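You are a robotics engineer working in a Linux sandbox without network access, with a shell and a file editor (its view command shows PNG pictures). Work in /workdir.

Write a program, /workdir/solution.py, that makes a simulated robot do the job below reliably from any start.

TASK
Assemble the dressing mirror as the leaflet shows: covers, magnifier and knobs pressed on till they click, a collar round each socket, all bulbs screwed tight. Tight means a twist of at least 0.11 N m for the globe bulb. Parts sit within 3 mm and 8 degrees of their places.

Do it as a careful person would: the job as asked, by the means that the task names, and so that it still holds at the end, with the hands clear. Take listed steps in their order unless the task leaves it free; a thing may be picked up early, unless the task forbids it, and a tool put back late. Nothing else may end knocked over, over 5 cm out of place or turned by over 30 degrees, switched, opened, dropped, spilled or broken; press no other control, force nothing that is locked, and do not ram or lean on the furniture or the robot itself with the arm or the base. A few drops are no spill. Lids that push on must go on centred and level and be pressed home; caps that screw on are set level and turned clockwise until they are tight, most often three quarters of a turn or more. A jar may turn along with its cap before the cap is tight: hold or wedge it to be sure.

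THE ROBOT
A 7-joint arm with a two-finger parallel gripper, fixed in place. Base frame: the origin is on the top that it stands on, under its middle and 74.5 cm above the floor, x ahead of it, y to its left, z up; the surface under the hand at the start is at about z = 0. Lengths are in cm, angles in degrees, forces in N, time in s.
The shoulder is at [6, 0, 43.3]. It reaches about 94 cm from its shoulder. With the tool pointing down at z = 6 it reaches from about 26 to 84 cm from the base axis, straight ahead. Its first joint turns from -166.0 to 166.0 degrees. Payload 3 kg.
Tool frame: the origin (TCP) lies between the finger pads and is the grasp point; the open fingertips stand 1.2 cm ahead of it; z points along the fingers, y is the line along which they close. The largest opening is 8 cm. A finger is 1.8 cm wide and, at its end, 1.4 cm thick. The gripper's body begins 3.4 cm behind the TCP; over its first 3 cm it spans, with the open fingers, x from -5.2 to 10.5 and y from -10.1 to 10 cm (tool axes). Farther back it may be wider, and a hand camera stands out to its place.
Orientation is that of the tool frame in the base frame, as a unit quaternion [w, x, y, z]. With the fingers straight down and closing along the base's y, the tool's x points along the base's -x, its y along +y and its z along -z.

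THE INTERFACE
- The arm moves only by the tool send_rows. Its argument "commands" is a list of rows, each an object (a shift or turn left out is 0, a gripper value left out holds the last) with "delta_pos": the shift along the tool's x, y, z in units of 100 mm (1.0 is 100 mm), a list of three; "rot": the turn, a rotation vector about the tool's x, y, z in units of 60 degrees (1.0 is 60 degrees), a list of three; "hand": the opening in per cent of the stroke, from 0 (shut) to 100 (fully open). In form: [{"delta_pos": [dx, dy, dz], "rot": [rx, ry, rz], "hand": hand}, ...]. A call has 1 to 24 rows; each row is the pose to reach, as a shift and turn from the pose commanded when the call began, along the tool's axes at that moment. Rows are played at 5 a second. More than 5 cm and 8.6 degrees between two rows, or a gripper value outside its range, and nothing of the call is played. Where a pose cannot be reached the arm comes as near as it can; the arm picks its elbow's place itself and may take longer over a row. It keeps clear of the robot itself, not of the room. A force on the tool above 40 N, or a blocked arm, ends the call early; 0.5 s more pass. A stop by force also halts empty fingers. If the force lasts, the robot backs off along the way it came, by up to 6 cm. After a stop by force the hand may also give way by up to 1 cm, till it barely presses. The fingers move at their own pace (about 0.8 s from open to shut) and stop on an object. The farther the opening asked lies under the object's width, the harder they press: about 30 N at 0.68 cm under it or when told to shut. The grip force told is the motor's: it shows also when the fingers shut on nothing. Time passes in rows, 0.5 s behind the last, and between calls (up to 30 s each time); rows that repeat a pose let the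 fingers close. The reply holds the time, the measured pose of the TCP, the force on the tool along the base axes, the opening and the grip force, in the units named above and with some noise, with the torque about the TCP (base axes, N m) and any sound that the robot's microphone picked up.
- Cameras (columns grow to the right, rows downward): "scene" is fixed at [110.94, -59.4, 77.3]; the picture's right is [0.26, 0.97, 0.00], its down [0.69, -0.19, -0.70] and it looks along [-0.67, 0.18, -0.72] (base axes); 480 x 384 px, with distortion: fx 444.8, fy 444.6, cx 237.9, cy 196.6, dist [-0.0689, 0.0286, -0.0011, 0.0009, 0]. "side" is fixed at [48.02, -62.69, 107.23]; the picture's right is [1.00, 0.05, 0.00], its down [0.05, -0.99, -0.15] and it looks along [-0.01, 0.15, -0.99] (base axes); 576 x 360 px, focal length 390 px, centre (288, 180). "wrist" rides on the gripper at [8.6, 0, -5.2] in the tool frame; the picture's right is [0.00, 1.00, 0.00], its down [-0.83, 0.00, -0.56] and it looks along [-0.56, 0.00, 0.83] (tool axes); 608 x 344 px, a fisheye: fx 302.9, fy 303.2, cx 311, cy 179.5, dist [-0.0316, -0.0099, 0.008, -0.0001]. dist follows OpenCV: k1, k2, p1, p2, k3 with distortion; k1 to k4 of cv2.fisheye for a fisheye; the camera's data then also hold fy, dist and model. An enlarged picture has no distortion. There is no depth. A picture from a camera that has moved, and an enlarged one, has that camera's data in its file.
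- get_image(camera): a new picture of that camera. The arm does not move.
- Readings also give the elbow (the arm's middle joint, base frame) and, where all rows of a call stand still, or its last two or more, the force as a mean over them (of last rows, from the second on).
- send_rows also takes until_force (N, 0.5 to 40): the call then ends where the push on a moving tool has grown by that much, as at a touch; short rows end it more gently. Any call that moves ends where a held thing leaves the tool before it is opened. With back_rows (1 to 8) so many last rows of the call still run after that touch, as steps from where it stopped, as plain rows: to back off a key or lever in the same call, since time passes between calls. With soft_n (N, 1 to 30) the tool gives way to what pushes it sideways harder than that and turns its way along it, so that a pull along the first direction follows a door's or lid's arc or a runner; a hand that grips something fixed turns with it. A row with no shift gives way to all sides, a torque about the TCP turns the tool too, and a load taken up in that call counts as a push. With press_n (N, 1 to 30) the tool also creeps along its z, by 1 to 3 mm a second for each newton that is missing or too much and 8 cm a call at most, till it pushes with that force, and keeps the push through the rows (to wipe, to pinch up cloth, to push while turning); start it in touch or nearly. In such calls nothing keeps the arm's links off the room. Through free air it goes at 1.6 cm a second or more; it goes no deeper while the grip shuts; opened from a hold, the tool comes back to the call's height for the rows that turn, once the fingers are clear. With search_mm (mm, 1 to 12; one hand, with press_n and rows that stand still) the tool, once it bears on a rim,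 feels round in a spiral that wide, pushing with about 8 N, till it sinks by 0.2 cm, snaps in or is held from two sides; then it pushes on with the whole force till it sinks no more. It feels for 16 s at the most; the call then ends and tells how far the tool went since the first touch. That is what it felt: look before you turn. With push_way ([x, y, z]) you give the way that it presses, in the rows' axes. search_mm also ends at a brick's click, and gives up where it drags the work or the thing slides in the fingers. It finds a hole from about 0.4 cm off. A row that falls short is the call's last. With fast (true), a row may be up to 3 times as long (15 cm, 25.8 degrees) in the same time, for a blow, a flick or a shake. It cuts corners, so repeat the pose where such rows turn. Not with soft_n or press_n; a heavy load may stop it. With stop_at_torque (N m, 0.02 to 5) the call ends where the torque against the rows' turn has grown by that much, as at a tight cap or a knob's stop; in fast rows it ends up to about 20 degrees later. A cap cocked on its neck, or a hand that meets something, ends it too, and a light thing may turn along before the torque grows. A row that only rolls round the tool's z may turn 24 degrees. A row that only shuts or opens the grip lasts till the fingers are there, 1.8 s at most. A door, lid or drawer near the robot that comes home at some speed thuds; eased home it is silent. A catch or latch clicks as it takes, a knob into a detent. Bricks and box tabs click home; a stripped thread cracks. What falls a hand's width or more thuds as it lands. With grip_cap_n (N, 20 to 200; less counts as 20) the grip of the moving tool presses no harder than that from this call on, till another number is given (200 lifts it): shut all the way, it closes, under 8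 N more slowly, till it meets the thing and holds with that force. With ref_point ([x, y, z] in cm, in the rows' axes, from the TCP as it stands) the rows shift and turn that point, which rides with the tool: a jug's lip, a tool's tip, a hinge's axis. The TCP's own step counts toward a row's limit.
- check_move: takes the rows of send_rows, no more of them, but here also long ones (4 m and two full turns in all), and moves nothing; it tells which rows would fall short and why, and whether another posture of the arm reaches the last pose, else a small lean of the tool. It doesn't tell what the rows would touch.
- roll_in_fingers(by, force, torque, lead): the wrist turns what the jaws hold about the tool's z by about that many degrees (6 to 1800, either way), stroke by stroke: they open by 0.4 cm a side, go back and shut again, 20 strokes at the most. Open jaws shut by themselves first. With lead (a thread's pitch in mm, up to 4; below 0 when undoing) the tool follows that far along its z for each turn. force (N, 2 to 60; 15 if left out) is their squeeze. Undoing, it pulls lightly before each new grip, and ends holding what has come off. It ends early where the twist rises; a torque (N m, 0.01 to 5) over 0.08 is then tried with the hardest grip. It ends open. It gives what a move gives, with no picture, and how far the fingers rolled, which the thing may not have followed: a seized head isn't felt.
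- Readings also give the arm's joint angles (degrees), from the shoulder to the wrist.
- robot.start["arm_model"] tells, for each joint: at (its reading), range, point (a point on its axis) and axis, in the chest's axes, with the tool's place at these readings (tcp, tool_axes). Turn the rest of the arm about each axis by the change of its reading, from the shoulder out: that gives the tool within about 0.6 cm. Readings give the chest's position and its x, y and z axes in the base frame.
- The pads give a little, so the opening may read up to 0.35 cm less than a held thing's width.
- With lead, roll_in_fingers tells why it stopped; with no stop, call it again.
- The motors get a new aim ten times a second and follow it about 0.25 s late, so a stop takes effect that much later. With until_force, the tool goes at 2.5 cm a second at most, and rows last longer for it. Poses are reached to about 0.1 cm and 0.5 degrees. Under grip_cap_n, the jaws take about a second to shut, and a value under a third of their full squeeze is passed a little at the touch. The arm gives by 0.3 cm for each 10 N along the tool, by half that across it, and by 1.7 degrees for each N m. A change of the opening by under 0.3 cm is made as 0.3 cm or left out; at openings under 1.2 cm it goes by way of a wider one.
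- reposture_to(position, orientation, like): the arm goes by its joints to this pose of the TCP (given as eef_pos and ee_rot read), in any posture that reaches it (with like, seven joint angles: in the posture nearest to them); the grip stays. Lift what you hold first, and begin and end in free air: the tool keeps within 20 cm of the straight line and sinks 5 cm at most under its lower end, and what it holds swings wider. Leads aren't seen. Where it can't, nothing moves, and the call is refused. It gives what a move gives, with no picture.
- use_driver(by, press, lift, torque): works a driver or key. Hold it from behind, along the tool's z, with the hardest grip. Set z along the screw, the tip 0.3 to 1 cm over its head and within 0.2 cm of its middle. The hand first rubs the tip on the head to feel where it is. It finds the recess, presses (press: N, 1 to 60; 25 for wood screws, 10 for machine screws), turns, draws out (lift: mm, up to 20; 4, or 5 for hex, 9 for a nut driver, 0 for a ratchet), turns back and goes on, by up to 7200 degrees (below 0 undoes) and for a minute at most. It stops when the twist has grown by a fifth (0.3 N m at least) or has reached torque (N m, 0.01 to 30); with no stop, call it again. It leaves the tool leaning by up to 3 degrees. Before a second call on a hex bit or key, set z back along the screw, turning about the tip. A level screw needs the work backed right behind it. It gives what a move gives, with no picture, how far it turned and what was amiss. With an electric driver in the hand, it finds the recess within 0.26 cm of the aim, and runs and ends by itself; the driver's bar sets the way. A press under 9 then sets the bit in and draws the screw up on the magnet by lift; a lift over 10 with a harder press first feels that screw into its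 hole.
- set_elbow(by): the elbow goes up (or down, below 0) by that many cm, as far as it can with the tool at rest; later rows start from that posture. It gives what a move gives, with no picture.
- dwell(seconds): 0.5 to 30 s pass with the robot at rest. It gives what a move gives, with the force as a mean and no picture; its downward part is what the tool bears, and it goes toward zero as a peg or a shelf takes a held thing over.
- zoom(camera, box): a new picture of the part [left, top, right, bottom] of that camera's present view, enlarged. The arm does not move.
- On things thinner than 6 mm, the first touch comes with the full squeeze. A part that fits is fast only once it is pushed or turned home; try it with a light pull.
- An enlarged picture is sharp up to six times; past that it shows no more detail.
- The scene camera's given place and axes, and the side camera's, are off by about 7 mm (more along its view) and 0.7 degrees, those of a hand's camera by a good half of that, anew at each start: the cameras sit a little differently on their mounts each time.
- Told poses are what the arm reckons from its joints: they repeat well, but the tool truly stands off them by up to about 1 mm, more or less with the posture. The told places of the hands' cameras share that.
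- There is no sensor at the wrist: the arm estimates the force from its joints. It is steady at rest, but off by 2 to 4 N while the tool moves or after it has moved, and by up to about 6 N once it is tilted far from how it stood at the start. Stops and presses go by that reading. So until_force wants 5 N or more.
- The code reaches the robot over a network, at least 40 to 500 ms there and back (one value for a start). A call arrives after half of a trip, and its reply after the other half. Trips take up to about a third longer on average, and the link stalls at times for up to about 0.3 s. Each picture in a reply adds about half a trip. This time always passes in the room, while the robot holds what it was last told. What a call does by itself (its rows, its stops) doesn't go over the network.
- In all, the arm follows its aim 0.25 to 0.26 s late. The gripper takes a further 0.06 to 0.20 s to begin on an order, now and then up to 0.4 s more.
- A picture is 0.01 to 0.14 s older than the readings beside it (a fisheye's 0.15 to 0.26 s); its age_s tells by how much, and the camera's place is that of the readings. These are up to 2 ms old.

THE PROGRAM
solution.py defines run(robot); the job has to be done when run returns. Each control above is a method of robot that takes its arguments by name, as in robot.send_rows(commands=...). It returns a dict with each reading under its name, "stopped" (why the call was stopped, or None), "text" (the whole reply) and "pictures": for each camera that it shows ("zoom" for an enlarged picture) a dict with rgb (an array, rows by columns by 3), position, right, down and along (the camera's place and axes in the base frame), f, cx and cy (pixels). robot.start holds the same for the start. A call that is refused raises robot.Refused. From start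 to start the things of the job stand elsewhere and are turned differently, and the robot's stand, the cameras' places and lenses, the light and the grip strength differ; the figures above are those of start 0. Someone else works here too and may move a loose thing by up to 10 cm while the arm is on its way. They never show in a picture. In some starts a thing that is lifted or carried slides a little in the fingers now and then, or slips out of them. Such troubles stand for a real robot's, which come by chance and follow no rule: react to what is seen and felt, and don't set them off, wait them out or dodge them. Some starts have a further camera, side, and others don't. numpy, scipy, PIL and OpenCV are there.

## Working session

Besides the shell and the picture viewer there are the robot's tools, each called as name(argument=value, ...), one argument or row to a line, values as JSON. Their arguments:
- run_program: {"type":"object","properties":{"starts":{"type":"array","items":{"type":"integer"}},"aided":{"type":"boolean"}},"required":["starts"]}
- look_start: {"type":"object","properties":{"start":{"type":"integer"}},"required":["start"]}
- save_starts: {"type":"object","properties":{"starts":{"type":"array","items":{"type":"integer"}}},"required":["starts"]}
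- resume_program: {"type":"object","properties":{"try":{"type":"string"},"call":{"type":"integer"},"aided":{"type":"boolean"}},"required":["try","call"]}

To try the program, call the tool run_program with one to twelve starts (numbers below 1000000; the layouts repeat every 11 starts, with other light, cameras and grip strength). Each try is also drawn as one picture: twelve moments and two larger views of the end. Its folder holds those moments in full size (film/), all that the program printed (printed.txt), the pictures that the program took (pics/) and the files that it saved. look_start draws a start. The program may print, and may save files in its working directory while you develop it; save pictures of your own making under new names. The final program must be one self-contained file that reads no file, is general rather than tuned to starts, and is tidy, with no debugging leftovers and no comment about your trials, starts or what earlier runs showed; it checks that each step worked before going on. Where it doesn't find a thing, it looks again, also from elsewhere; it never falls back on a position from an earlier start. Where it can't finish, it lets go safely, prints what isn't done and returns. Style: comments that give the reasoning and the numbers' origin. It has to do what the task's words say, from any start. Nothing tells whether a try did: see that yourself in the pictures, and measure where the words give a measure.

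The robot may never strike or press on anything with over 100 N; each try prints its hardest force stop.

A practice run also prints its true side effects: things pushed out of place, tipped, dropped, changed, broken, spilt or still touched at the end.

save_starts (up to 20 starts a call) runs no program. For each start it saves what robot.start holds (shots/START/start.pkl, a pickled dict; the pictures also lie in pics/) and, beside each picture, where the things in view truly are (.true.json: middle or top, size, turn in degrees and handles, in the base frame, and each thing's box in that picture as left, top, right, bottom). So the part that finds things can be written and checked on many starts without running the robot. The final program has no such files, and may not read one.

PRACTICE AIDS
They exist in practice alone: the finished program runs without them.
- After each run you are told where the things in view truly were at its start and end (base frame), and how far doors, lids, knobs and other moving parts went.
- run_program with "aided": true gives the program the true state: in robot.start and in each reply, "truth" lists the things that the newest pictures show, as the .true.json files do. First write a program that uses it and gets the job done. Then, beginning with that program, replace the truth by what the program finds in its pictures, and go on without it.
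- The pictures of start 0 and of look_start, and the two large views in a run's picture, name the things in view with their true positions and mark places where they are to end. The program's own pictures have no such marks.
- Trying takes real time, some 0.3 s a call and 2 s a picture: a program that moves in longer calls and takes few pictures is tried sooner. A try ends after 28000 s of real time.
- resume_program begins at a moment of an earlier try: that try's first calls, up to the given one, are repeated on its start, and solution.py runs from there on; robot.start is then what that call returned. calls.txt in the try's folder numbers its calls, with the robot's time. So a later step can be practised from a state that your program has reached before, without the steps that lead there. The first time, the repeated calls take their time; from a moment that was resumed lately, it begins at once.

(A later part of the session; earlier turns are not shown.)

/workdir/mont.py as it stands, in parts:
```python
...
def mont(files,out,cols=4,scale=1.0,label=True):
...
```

```bash
cd /workdir && ls -la . src dev && cat src/a_head.py src/c_arm.py
```

```text
.:
total 52
drwxr-xr-x  8 agent agent  4096 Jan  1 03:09 .
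drwxr-xr-x 22 root  root   4096 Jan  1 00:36 ..
drwxr-xr-x  2 agent agent  4096 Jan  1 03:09 dev
-rw-r--r--  1 agent agent   741 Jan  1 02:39 mont.py
drwxr-xr-x  2 agent agent  4096 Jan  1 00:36 pics
drwxr-xr-x 21 agent agent  4096 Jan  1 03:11 runs
drwxr-xr-x 13 agent agent  4096 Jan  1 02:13 shots
-rw-r--r--  1 agent agent 12815 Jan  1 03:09 solution.py
drwxr-xr-x  2 agent agent  4096 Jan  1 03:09 src
drwxr-xr-x  3 agent agent  4096 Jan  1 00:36 start0

dev:
total 52
drwxr-xr-x 2 agent agent 4096 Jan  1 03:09 .
drwxr-xr-x 8 agent agent 4096 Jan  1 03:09 ..
-rw-r--r-- 1 agent agent 4454 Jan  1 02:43 base.py
-rw-r--r-- 1 agent agent 4680 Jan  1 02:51 base2.py
-rw-r--r-- 1 agent agent 2572 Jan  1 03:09 collect.py
-rw-r--r-- 1 agent agent  427 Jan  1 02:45 m1.py
-rw-r--r-- 1 agent agent 1667 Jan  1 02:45 m2.py
-rw-r--r-- 1 agent agent 1297 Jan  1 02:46 m3.py
-rw-r--r-- 1 agent agent  537 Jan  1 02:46 m4.py
-rw-r--r-- 1 agent agent  501 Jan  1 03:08 m5.py
-rw-r--r-- 1 agent agent 3649 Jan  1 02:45 vis0.py

src:
total 24
drwxr-xr-x 2 agent agent 4096 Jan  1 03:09 .
drwxr-xr-x 8 agent agent 4096 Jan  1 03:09 ..
-rw-r--r-- 1 agent agent 1049 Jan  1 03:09 a_head.py
-rw-r--r-- 1 agent agent 5802 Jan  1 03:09 c_arm.py
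-rw-r--r-- 1 agent agent 3392 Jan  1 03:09 d_cam.py
"""Assembles the dressing mirror in the leaflet's order: covers, magnifier, knobs, collars, bulbs.

Lengths are in cm, angles in degrees, forces in N. Every part is a turned shape of known size, so it is
found by laying its outline over the pictures. The frame's six sockets also calibrate the hand camera.
"""
import math
from dataclasses import dataclass

import cv2
import numpy as np
from scipy.optimize import least_squares
from scipy.spatial.transform import Rotation

UP = np.array([0.0, 0.0, 1.0])


class Trouble(Exception):
    """A step did not work out."""


def vec(*values):
    return np.array(values, float)


def rot(axis, degrees):
    return Rotation.from_euler(axis, degrees, degrees=True).as_matrix()


def heading(degrees):
    return rot("z", degrees)[:, 0]


def wrap(degrees, middle=0.0):
    return (degrees - middle + 180.0) % 360.0 - 180.0 + middle


def at_height(point, z):
    return vec(point[0], point[1], z)


def apart(a, b):
    """Distance as seen from above."""
    return math.hypot(a[0] - b[0], a[1] - b[1])


# ------------------------------------------------------------------------------------------ the arm

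SHOULDER = vec(6.0, 0.0, 43.3)
FINGERTIP = 1.2             # the fingertips stand this far ahead of the TCP
FULL_OPENING = 8.0


def bearing(point):
    return math.degrees(math.atan2(point[1] - SHOULDER[1], point[0] - SHOULDER[0]))


def tool_axes(yaw, lean=0.0):
    """Fingers down, the camera looking towards `yaw`; `lean` tips the fingers that way as well."""
    return rot("z", yaw) @ rot("y", -lean) @ np.diag([-1.0, 1.0, -1.0])


def last_joint(point, yaw):
    """Joint 7 with the elbow upright; its range is -209 to 119, so -45 is its middle."""
    return wrap(bearing(point) - yaw, -45.0)


@dataclass
class Pose:
    point: np.ndarray
    yaw: float
    lean: float = 0.0

    @property
    def axes(self):
        return tool_axes(self.yaw, self.lean)

    def at(self, point):
        return Pose(np.array(point, float), self.yaw, self.lean)

    def shifted(self, by):
        return self.at(self.point + by)

    def raised_to(self, z):
        return self.at(at_height(self.point, z))


def between(start, end, step, arc=False):
    """Poses from `start` to `end`, within a row's limits, turning the way that joint 7 has room for.

    With `arc` the way bends round the shoulder instead of cutting across the stand.
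    """
    swing = wrap(bearing(end.point) - bearing(start.point))
    turn = swing - (last_joint(end.point, end.yaw) - last_joint(start.point, start.yaw))
    radii = apart(start.point, SHOULDER), apart(end.point, SHOULDER)
    length = np.linalg.norm(end.point - start.point)
    if arc:
        length = math.hypot(length, math.radians(swing) * max(radii) / 2)
    count = max(1, math.ceil(length / step), math.ceil(math.hypot(turn, end.lean - start.lean) / 8.0))
    poses = []
    for share in np.arange(1, count + 1) / count:
        point = start.point + share * (end.point - start.point)
        if arc:
            out = heading(bearing(start.point) + share * swing) * (radii[0] + share * (radii[1] - radii[0]))
            point = at_height(SHOULDER + out, point[2])
        poses.append(Pose(point, start.yaw + share * turn, start.lean + share * (end.lean - start.lean)))
    return poses


class Arm:
    """Moves in the base frame. Rows count from the commanded pose, which is not told, so it is tracked here."""

    STICTION = 0.05         # the tool comes to rest about this far from its commanded place

    def __init__(self, robot):
        self.robot = robot
        self.read(robot.start)
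        self.adopt()

    def read(self, reply):
        self.reply = reply
        self.point = np.array(reply["eef_pos"], float)
        w, x, y, z = reply["ee_rot"]
        self.axes = Rotation.from_quat([x, y, z, w]).as_matrix()
        self.width = reply["width"]
        self.heard = str(reply.get("heard") or "")
        return reply

    def adopt(self):
        """The robot has chosen the commanded pose itself: start again from the measured one."""
        yaw = math.degrees(math.atan2(-self.axes[0, 1], self.axes[1, 1]))
        lean = math.degrees(math.atan2(self.axes[:, 2] @ heading(yaw), -self.axes[2, 2]))
        self.aim = Pose(self.point.copy(), yaw, lean)
        self.aim_axes = self.axes.copy()
        self.doubt = np.ones(3)

    def rows(self, poses, opening=None):
        rows = []
        for pose in poses:
            row = {"delta_pos": (self.aim_axes.T @ (pose.point - self.aim.point) / 10.0).tolist(),
                   "rot": (Rotation.from_matrix(self.aim_axes.T @ pose.axes).as_rotvec(degrees=True) / 60.0).tolist()}
            if opening is not None:
                row["hand"] = 100.0 * min(opening / FULL_OPENING, 1.0)
            rows.append(row)
        return rows

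    def reaches(self, *poses):
        return "fall short" not in self.robot.check_move(commands=self.rows(poses))["text"]

    def play(self, poses, opening=None, **options):
        """Plays poses; returns "" when they all ran, else "touch", "short" or "stop"."""
        for first in range(0, len(poses), 24):
            part, origin = poses[first:first + 24], self.aim.point
            reply = self.read(self.robot.send_rows(commands=self.rows(part, opening), **options))
            why = reply["stopped"] or ""
            if "as much as was asked" in why and "row's line" in why:
                line = part[-1].point - origin
                self.aim = part[-1].at(origin + line * ((self.point - origin) @ line) / (line @ line))
                self.aim_axes = self.aim.axes
                self.doubt += (line / np.linalg.norm(line)) ** 2
                return "touch"
            if why or "out of reach" in reply["text"]:
                self.adopt()
                return "stop" if why else "short"
            self.aim, self.aim_axes = part[-1], part[-1].axes
        return ""

    def go(self, poses, opening=None):
        """A move through free air. Where the tool comes to rest also tells where it is commanded to be."""
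        ended = self.play(poses + poses[-1:], opening)
        if not ended:
            gain = self.doubt / (self.doubt + self.STICTION ** 2)
            self.aim = self.aim.shifted(gain * (self.point - self.aim.point))
            self.doubt *= 1.0 - gain
        return ended

    def move(self, pose, opening=None, step=4.0):
        return self.go(between(self.aim, pose, step), opening)

    def creep(self, pose, step=0.3, force=7.0):
        """A slow move that ends at a touch; the force reading is off by up to 4 N while the arm moves."""
        return self.play(between(self.aim, pose, step) + [pose], until_force=force)

    def set_opening(self, opening, **options):
        self.read(self.robot.send_rows(commands=[{"hand": 100.0 * min(opening / FULL_OPENING, 1.0)}], **options))
```

```bash
cd /workdir && cat src/d_cam.py dev/collect.py dev/vis0.py
```

```text
# ------------------------------------------------------------------------------------------ pictures

def project(picture, points):
    """Pixels (counted from the picture's corner) of base-frame points."""
    rel = np.asarray(points, float) - picture["position"]
    x, y, z = rel @ picture["right"], rel @ picture["down"], rel @ picture["along"]
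    k = picture.get("dist")
    if picture.get("model") == "fisheye":
        radius = np.hypot(x, y) + 1e-9
        angle = np.minimum(np.arctan2(radius, z), 1.6)
        scale = angle * (1 + k[0] * angle ** 2 + k[1] * angle ** 4 + k[2] * angle ** 6 + k[3] * angle ** 8) / radius
        a, b = x * scale, y * scale
    else:
        a, b = x / np.maximum(z, 1e-2), y / np.maximum(z, 1e-2)
        if k is not None:
            square = np.minimum(a * a + b * b, 1.0)
            scale = 1 + k[0] * square + k[1] * square ** 2 + k[4] * square ** 3
            a, b = (a * scale + 2 * k[2] * a * b + k[3] * (square + 2 * a * a),
                    b * scale + 2 * k[3] * a * b + k[2] * (square + 2 * b * b))
    return np.stack([picture["cx"] + picture["f"] * a, picture["cy"] + picture.get("fy", picture["f"]) * b], -1)


def camera_axes(picture):
    return np.stack([picture["right"], picture["down"], picture["along"]], 1)


def placed(picture, position, axes):
    return dict(picture, position=position, right=axes[:, 0], down=axes[:, 1], along=axes[:, 2])


def corrected(picture, error):
    """The picture with its camera shifted by error[:3] and turned by error[3:], in the camera's own axes."""
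    axes = camera_axes(picture)
    turn = Rotation.from_rotvec(error[3:], degrees=True).as_matrix()
    return placed(picture, picture["position"] + axes @ error[:3], axes @ turn)


def box_corners(low, high):
    return np.array([[x, y, z] for x in (low[0], high[0]) for y in (low[1], high[1]) for z in (low[2], high[2])])


def ball_corners(middle, radius):
    return middle + radius * np.vstack([np.eye(3), -np.eye(3), box_corners([-0.6] * 3, [0.6] * 3)])


class Eyes:
    """Takes enlarged pictures, which are sharper than the plain ones and free of distortion."""

    def __init__(self, robot, arm):
        self.robot, self.arm = robot, arm
        self.cameras = dict(robot.start["pictures"])
        wrist = self.cameras["wrist"]
        self.mount = arm.axes.T @ (wrist["position"] - arm.point), arm.axes.T @ camera_axes(wrist)
        self.error = np.zeros(6)        # how the hand camera truly sits, against what is told

    def told(self, points, camera="wrist"):
        """A picture that holds the points, as far as the camera sees them, with the camera's told place."""
        view, arm = self.cameras[camera], self.arm
        if camera == "wrist":
            view = corrected(placed(view, arm.point + arm.axes @ self.mount[0], arm.axes @ self.mount[1]), self.error)
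        size = np.array(view["rgb"].shape[1::-1])
        pixels = project(view, points)
        low = np.clip(pixels.min(0), 0, size - 30).astype(int)
        high = np.clip(pixels.max(0), low + 30, size).astype(int)
        picture = dict(self.robot.zoom(camera=camera, box=[*low.tolist(), *high.tolist()])["pictures"]["zoom"])
        if camera == "wrist":
            picture["tool"] = arm.point.copy(), arm.axes.copy(), arm.width
        return picture

    def look(self, points):
        return corrected(self.told(points), self.error)

import pickle,time
np.set_printoptions(precision=2,suppress=True,linewidth=170)
def run(robot):
    arm=Arm(robot); eyes=Eyes(robot,arm); S=[]; T=robot.start['truth']; t0=time.time()
    def keep(tag,p): p['tag']=tag; S.append(p)
    def go(p,yaw,lean=0,arc=True,opening=None):
        e=arm.go(between(arm.aim,Pose(np.array(p,float),yaw,lean),4.0,arc),opening)
        if e: print('ENDED',e,p,yaw,arm.reply['text'].split('\n')[-3:],arm.reply['joint angles'])
    f=[t for t in T if 'frame' in t['name']][0]; F=at_height(f['centre'],0); psi=f['yaw']
    fp=lambda x,y,z=0: F+rot('z',psi)@vec(x,y,z)
    arm.move(arm.aim.raised_to(35))
    for i,(x,y,z,dy) in enumerate(((-3,0,22,0),(0,-3,20,90),(10,2,10,0),(-3,-3,12,135))):
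        if i==0: go(fp(x,y,35),psi)
        go(fp(x,y,z),psi+dy); keep(f'cal{i}',eyes.told([fp(a,b,4) for a in (-13,0,13) for b in (-10,0,10)]))
    go(fp(-3,-3,20),psi+90)
    go(fp(-31,0,20),psi); keep('board',eyes.told([fp(a,b,1) for a in (-44,-14) for b in (-15,15)]))
    P=[t for t in T if t['name'] in('socket collar','dimmer knob','screw cover')]
    cov=[t for t in P if 'cover' in t['name']][0]; c0=vec(*cov['centre']); Rb=rot('z',cov['yaw'])
    L=[('cover',c0),('cover',c0+Rb@vec(5.5,0,0)),('mag',c0+Rb@vec(13.5,2.7,0))]+[('knob',vec(*t['centre'])) for t in P if 'knob' in t['name']]+[('collar',vec(*t['centre'])) for t in P if 'collar' in t['name']][1:3]
    for k,p in L:
        go(at_height(p,13),psi,arc=False) if k=='cover' else None
        go(at_height(p,8),psi,arc=False); pic=eyes.told(ball_corners(p,4)); pic['at']=p; keep(k,pic)
    go(at_height(arm.point,14),psi)
    col=sorted([vec(*t['centre']) for t in P if 'collar' in t['name']],key=lambda p:apart(p,SHOULDER))[0]
    for j7 in (-180,-150,-90):
      for z in (2.5,5,7,9):
        po=Pose(at_height(col,z),bearing(col)-j7); mid=Pose(at_height(col+heading(bearing(col))*12,10),bearing(col)-j7)
        if apart(col,SHOULDER)<26: print(j7,z,robot.check_move(commands=arm.rows(between(arm.aim,mid,50)[3::4]+[mid,po]))['text'][:140])
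    go(fp(24,0,24),psi); keep('tray',eyes.told([fp(a,b,5) for a in (18,44) for b in (-17,17)]))
    B=sorted([at_height(t['centre'],5.85) for t in T if 'bulb' in t['name']],key=lambda p:apart(p,SHOULDER))
    for b in (B[0],B[3],B[5]):
        az=bearing(b); r=apart(b,SHOULDER)
        go(at_height(b-heading(az)*max(0,r-76),14),az,arc=False); pic=eyes.told(ball_corners(b,4.5)); pic['at']=b; keep('bulb',pic)
    pickle.dump(dict(shots=S,truth=T,start=robot.start['pictures']),open('shots.pkl','wb'))
    print('real',time.time()-t0)
import sys; sys.path.insert(0,'/workdir/dev'); sys.path.insert(0,'/workdir')
from base import *
from scipy.optimize import least_squares
from scipy.ndimage import map_coordinates
def topview(pic, c, z, half, res):
    n=int(2*half/res); g=(np.arange(n)+.5)*res-half
    X,Y=np.meshgrid(c[0]+g,c[1]-g)
    uv=project(pic,np.stack([X.ravel(),Y.ravel(),np.full(X.size,z)],1)).astype(np.float32).reshape(n,n,2)
    return cv2.remap(pic['rgb'],uv[...,0]-.5,uv[...,1]-.5,cv2.INTER_LINEAR)
def body(profile,n=64):
    a=np.arange(n)*2*np.pi/n
    return np.concatenate([np.stack([r*np.cos(a),r*np.sin(a),np.full(n,z)],1) for z,r in profile])
def corrected(pic,c):
    B=np.stack([pic['right'],pic['down'],pic['along']],1)
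    d=dict(pic); d['position']=pic['position']+B@c[:3]
    B=B@Rot.from_rotvec(c[3:6],degrees=True).as_matrix()
    d['right'],d['down'],d['along']=B.T
    return d
def outline(pic,P,n=60):
    uv=project(pic,P); h=cv2.convexHull(uv.astype(np.float32),returnPoints=False)[:,0]
    a,b=h,np.roll(h,-1); e=uv[b]-uv[a]; L=np.hypot(*e.T); cs=np.r_[0,np.cumsum(L)]
    t=(np.arange(n)+.5)/n*cs[-1]; k=np.searchsorted(cs,t)-1; f=((t-cs[k])/L[k])[:,None]
    nr=np.stack([e[k,1],-e[k,0]],1)/L[k,None]
    q=uv[a[k]]*(1-f)+uv[b[k]]*f
    nr*=np.sign(((q-uv[h].mean(0))*nr).sum(1))[:,None]
    return a[k],b[k],f,q,nr
def edges(img,q,nr,W,pol=0):
    s=np.arange(-W-1,W+1.01,.5)
    pts=q[:,None]+nr[:,None]*s[None,:,None]-.5
    t=np.stack([-nr[:,1],nr[:,0]],1)
    v=sum(cv2.remap(img,(pts[...,0]+o*t[:,:1]).astype(np.float32),(pts[...,1]+o*t[:,1:]).astype(np.float32),cv2.INTER_LINEAR,borderMode=cv2.BORDER_REPLICATE) for o in (-1.5,0,1.5))/3
    g=v[:,4:]-v[:,:-4]; s=s[2:-2]
    g=np.linalg.norm(g,axis=2) if pol==0 else np.maximum(0,pol*g.sum(2))/1.732
    k=np.clip(g.argmax(1),1,len(s)-2); i=np.arange(len(q))
    a,b,c=g[i,k-1],g[i,k],g[i,k+1]
    off=s[k]+.5*np.clip(.5*(a-c)/np.minimum(a-2*b+c,-1e-6),-1,1)
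    H,Wd=img.shape[:2]
    ok=(q>W+3).all(1)&(q[:,0]<Wd-W-3)&(q[:,1]<H-W-3)
    return q+nr*off[:,None],b*ok
def fit(shots,model,x0,free,widths=(25,12,6,3,3),verbose=True,thr=8):
    """model(x)-> (cam correction, [(points, polarity)...])"""
    x=np.array(x0,float); free=np.array(free)
    imgs=[s['rgb'].astype(np.float32) for s in shots]
    for W in widths:
        c,objs=model(x); obs=[]
        for si,s in enumerate(shots):
            pic=corrected(s,c)
            for oi,(P,pol) in enumerate(objs):
                if ((P-pic['position'])@pic['along']).min()<1: continue
                u=project(pic,P.mean(0))[0]
                if (u<0).any() or (u>608).any(): continue
                a,b,f,q,nr=outline(pic,P)
                e,st=edges(imgs[si],q,nr,max(2,W*s['f']/1000),pol); m=st>thr
                if m.sum()>8: obs.append((si,oi,a[m],b[m],f[m],e[m],nr[m]))
        def res(y,split=False):
            z=x.copy(); z[free]=y; c,objs=model(z); pics=[corrected(s,c) for s in shots]; out=[]
            for si,oi,a,b,f,e,nr in obs:
                P=objs[oi][0]; out.append(((project(pics[si],P[a]*(1-f)+P[b]*f)-e)*nr).sum(1)*1000/shots[si]['f'])
            return out if split else np.concatenate(out+[c*[2,2,2,2,2,2]])
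        r=least_squares(res,x[free],loss='cauchy',f_scale=max(.5,W/6),max_nfev=15); x[free]=r.x
        if verbose: print(W,len(r.fun),np.median(abs(r.fun)).round(3))
    return x
def draw(pic,objs):
    im=pic['rgb'].copy()
    for P,_ in objs:
        if ((P-pic['position'])@pic['along']).min()<1: continue
        q=outline(pic,P,40)[3]
        for u in q-.5:
            if abs(u).max()<2000: cv2.circle(im,(int(u[0]*16),int(u[1]*16)),14,(0,255,0),-1,cv2.LINE_AA,4)
    return im
```

View /workdir/start0/pics/000_scene.png

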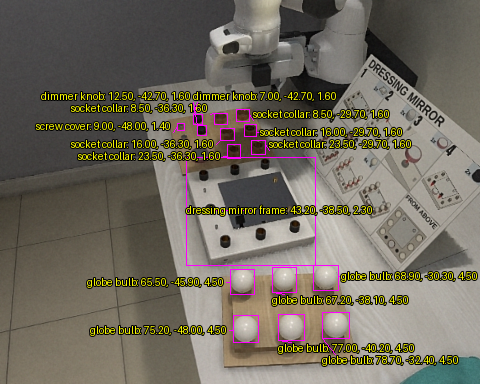

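```bash
cd /workdir && cat > dev/v1.py <<'E'
import pickle,sys; sys.path.insert(0,'/workdir')
from mont import mont
d=pickle.load(open('runs/010_start0/shots.pkl','rb'))
print([ (s['tag'],s['rgb'].shape,round(s['f'])) for s in d['shots']])
mont([s['rgb'] for s in d['shots']][:16],'pics/v1.png',4,0.62)
for t in d['truth']: print(t)
E
python3 dev/v1.py; cat mont.py
```

```text
[('cal0', (608, 608, 3), 566), ('cal1', (608, 608, 3), 418), ('cal2', (608, 608, 3), 250), ('cal3', (608, 608, 3), 202), ('board', (608, 608, 3), 378), ('cover', (608, 608, 3), 1078), ('cover', (608, 608, 3), 1084), ('mag', (608, 608, 3), 1078), ('knob', (608, 608, 3), 1062), ('knob', (608, 608, 3), 1068), ('collar', (608, 608, 3), 1069), ('collar', (608, 608, 3), 1068), ('tray', (608, 608, 3), 384), ('bulb', (608, 608, 3), 1042), ('bulb', (608, 608, 3), 1182), ('bulb', (608, 608, 3), 1316)]
{'name': 'dressing mirror frame', 'centre': [43.2, -38.5, 2.3], 'size': [27.0, 23.5, 4.6], 'yaw': 0.0, 'tilt': 0, 'foot_top_z': [0.0, 4.6]}
{'name': 'socket collar', 'centre': [8.5, -36.3, 1.6], 'size': [3.6, 3.6, 1.6], 'yaw': 0.0, 'tilt': 0, 'foot_top_z': [0.8, 2.4]}
{'name': 'socket collar', 'centre': [16.0, -36.3, 1.6], 'size': [3.6, 3.6, 1.6], 'yaw': 0.0, 'tilt': 0, 'foot_top_z': [0.8, 2.4]}
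{'name': 'socket collar', 'centre': [23.5, -36.3, 1.6], 'size': [3.6, 3.6, 1.6], 'yaw': 0.0, 'tilt': 0, 'foot_top_z': [0.8, 2.4]}
{'name': 'socket collar', 'centre': [8.5, -29.7, 1.6], 'size': [3.6, 3.6, 1.6], 'yaw': 0.0, 'tilt': 0, 'foot_top_z': [0.8, 2.4]}
{'name': 'socket collar', 'centre': [16.0, -29.7, 1.6], 'size': [3.6, 3.6, 1.6], 'yaw': 0.0, 'tilt': 0, 'foot_top_z': [0.8, 2.4]}
{'name': 'socket collar', 'centre': [23.5, -29.7, 1.6], 'size': [3.6, 3.6, 1.6], 'yaw': 0.0, 'tilt': 0, 'foot_top_z': [0.8, 2.4]}
{'name': 'globe bulb', 'centre': [65.5, -45.9, 4.5], 'size': [4.5, 4.5, 7.3], 'yaw': -13.0, 'tilt': 0, 'foot_top_z': [0.8, 8.1]}
{'name': 'globe bulb', 'centre': [75.2, -48.0, 4.5], 'size': [4.5, 4.5, 7.3], 'yaw': -13.0, 'tilt': 0, 'foot_top_z': [0.8, 8.1]}
{'name': 'globe bulb', 'centre': [67.2, -38.1, 4.5], 'size': [4.5, 4.5, 7.3], 'yaw': -13.0, 'tilt': 0, 'foot_top_z': [0.8, 8.1]}
{'name': 'globe bulb', 'centre': [77.0, -40.2, 4.5], 'size': [4.5, 4.5, 7.3], 'yaw': -13.0, 'tilt': 0, 'foot_top_z': [0.8, 8.1]}
{'name': 'globe bulb', 'centre': [68.9, -30.3, 4.5], 'size': [4.5, 4.5, 7.3], 'yaw': -13.0, 'tilt': 0, 'foot_top_z': [0.8, 8.1]}
{'name': 'globe bulb', 'centre': [78.7, -32.4, 4.5], 'size': [4.5, 4.5, 7.3], 'yaw': -13.0, 'tilt': 0, 'foot_top_z': [0.8, 8.1]}
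{'name': 'dimmer knob', 'centre': [7.0, -42.7, 1.6], 'size': [2.4, 2.4, 1.5], 'yaw': 0.0, 'tilt': 0, 'foot_top_z': [0.8, 2.3]}
{'name': 'dimmer knob', 'centre': [12.5, -42.7, 1.6], 'size': [2.4, 2.4, 1.5], 'yaw': 0.0, 'tilt': 0, 'foot_top_z': [0.8, 2.3]}
{'name': 'screw cover', 'centre': [9.0, -48.0, 1.4], 'size': [1.8, 1.8, 1.2], 'yaw': 0.0, 'tilt': 0, 'foot_top_z': [0.8, 2.0]}
import sys
from PIL import Image, ImageDraw
def mont(files,out,cols=4,scale=1.0,label=True):
    ims=[Image.open(f).convert('RGB') if isinstance(f,str) else Image.fromarray(f) for f in files]
    w=int(max(i.size[0] for i in ims)*scale); h=int(max(i.size[1] for i in ims)*scale)
    rows=(len(ims)+cols-1)//cols
    W=Image.new('RGB',(w*cols,h*rows))
    for k,im in enumerate(ims):
        im=im.resize((int(im.size[0]*scale),int(im.size[1]*scale)),Image.LANCZOS)
        if label and isinstance(files[k],str): ImageDraw.Draw(im).text((2,2),files[k].split('/')[-1],fill=(255,255,0))
        W.paste(im,(w*(k%cols),h*(k//cols)))
    W.save(out)
if __name__=='__main__':
    mont(sys.argv[4:],sys.argv[1],int(sys.argv[2]),float(sys.argv[3]))
```

View /workdir/pics/v1.png

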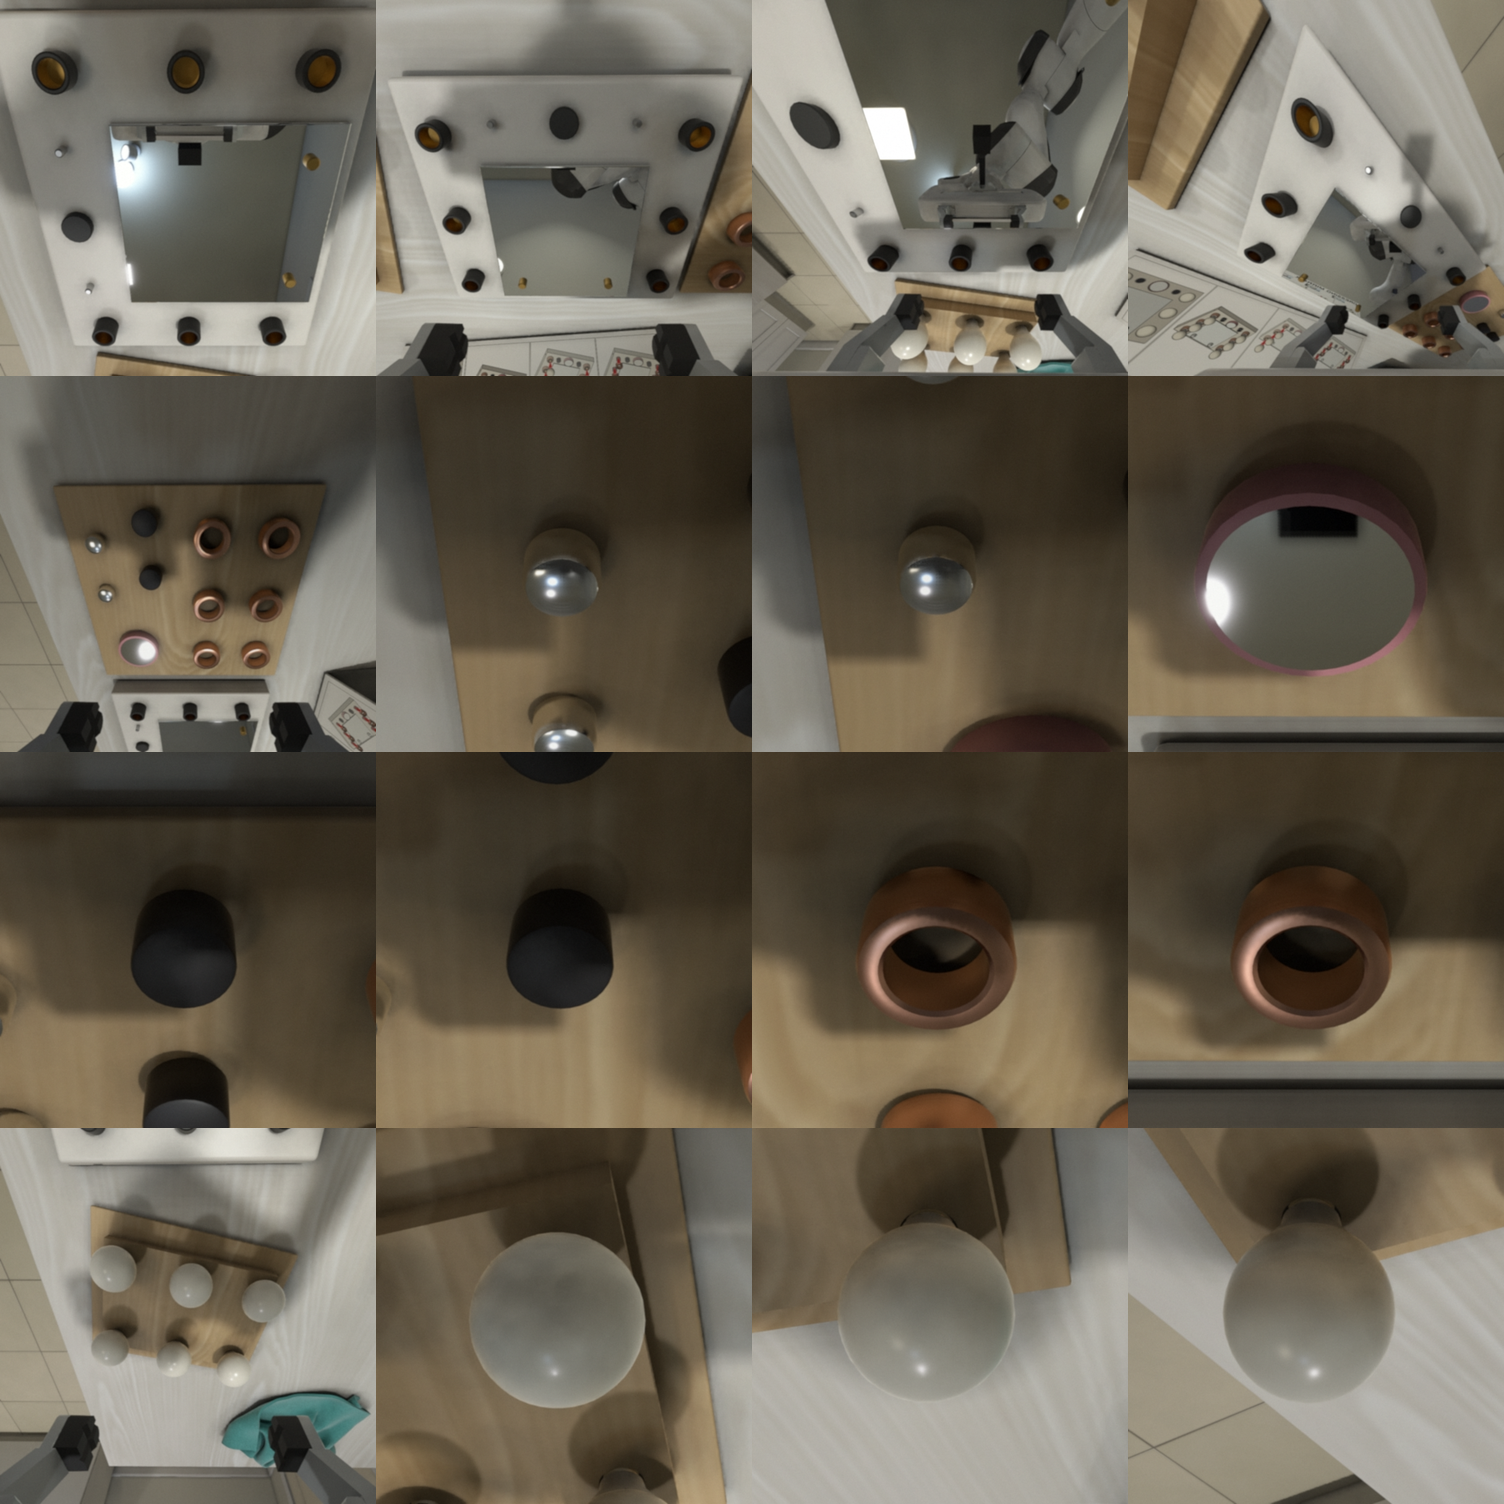

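```bash
cd /workdir && cat > dev/v2.py <<'E'
import pickle,sys; sys.path.insert(0,'/workdir')
from mont import mont
L=[];M=[]
for s in (1,2,3,4,5,6,7,8,10):
    d=pickle.load(open(f'runs/010_start{s}/shots.pkl','rb'))
    S=d['shots']
    L+=[S[4]['rgb'],S[12]['rgb']]
    M+=[S[5]['rgb'],S[7]['rgb'],S[10]['rgb'],S[15]['rgb']]
mont(L,'pics/v2.png',6,0.45)
mont(M,'pics/v3.png',8,0.33)
E
python3 dev/v2.py
```

```text
(no output)
```

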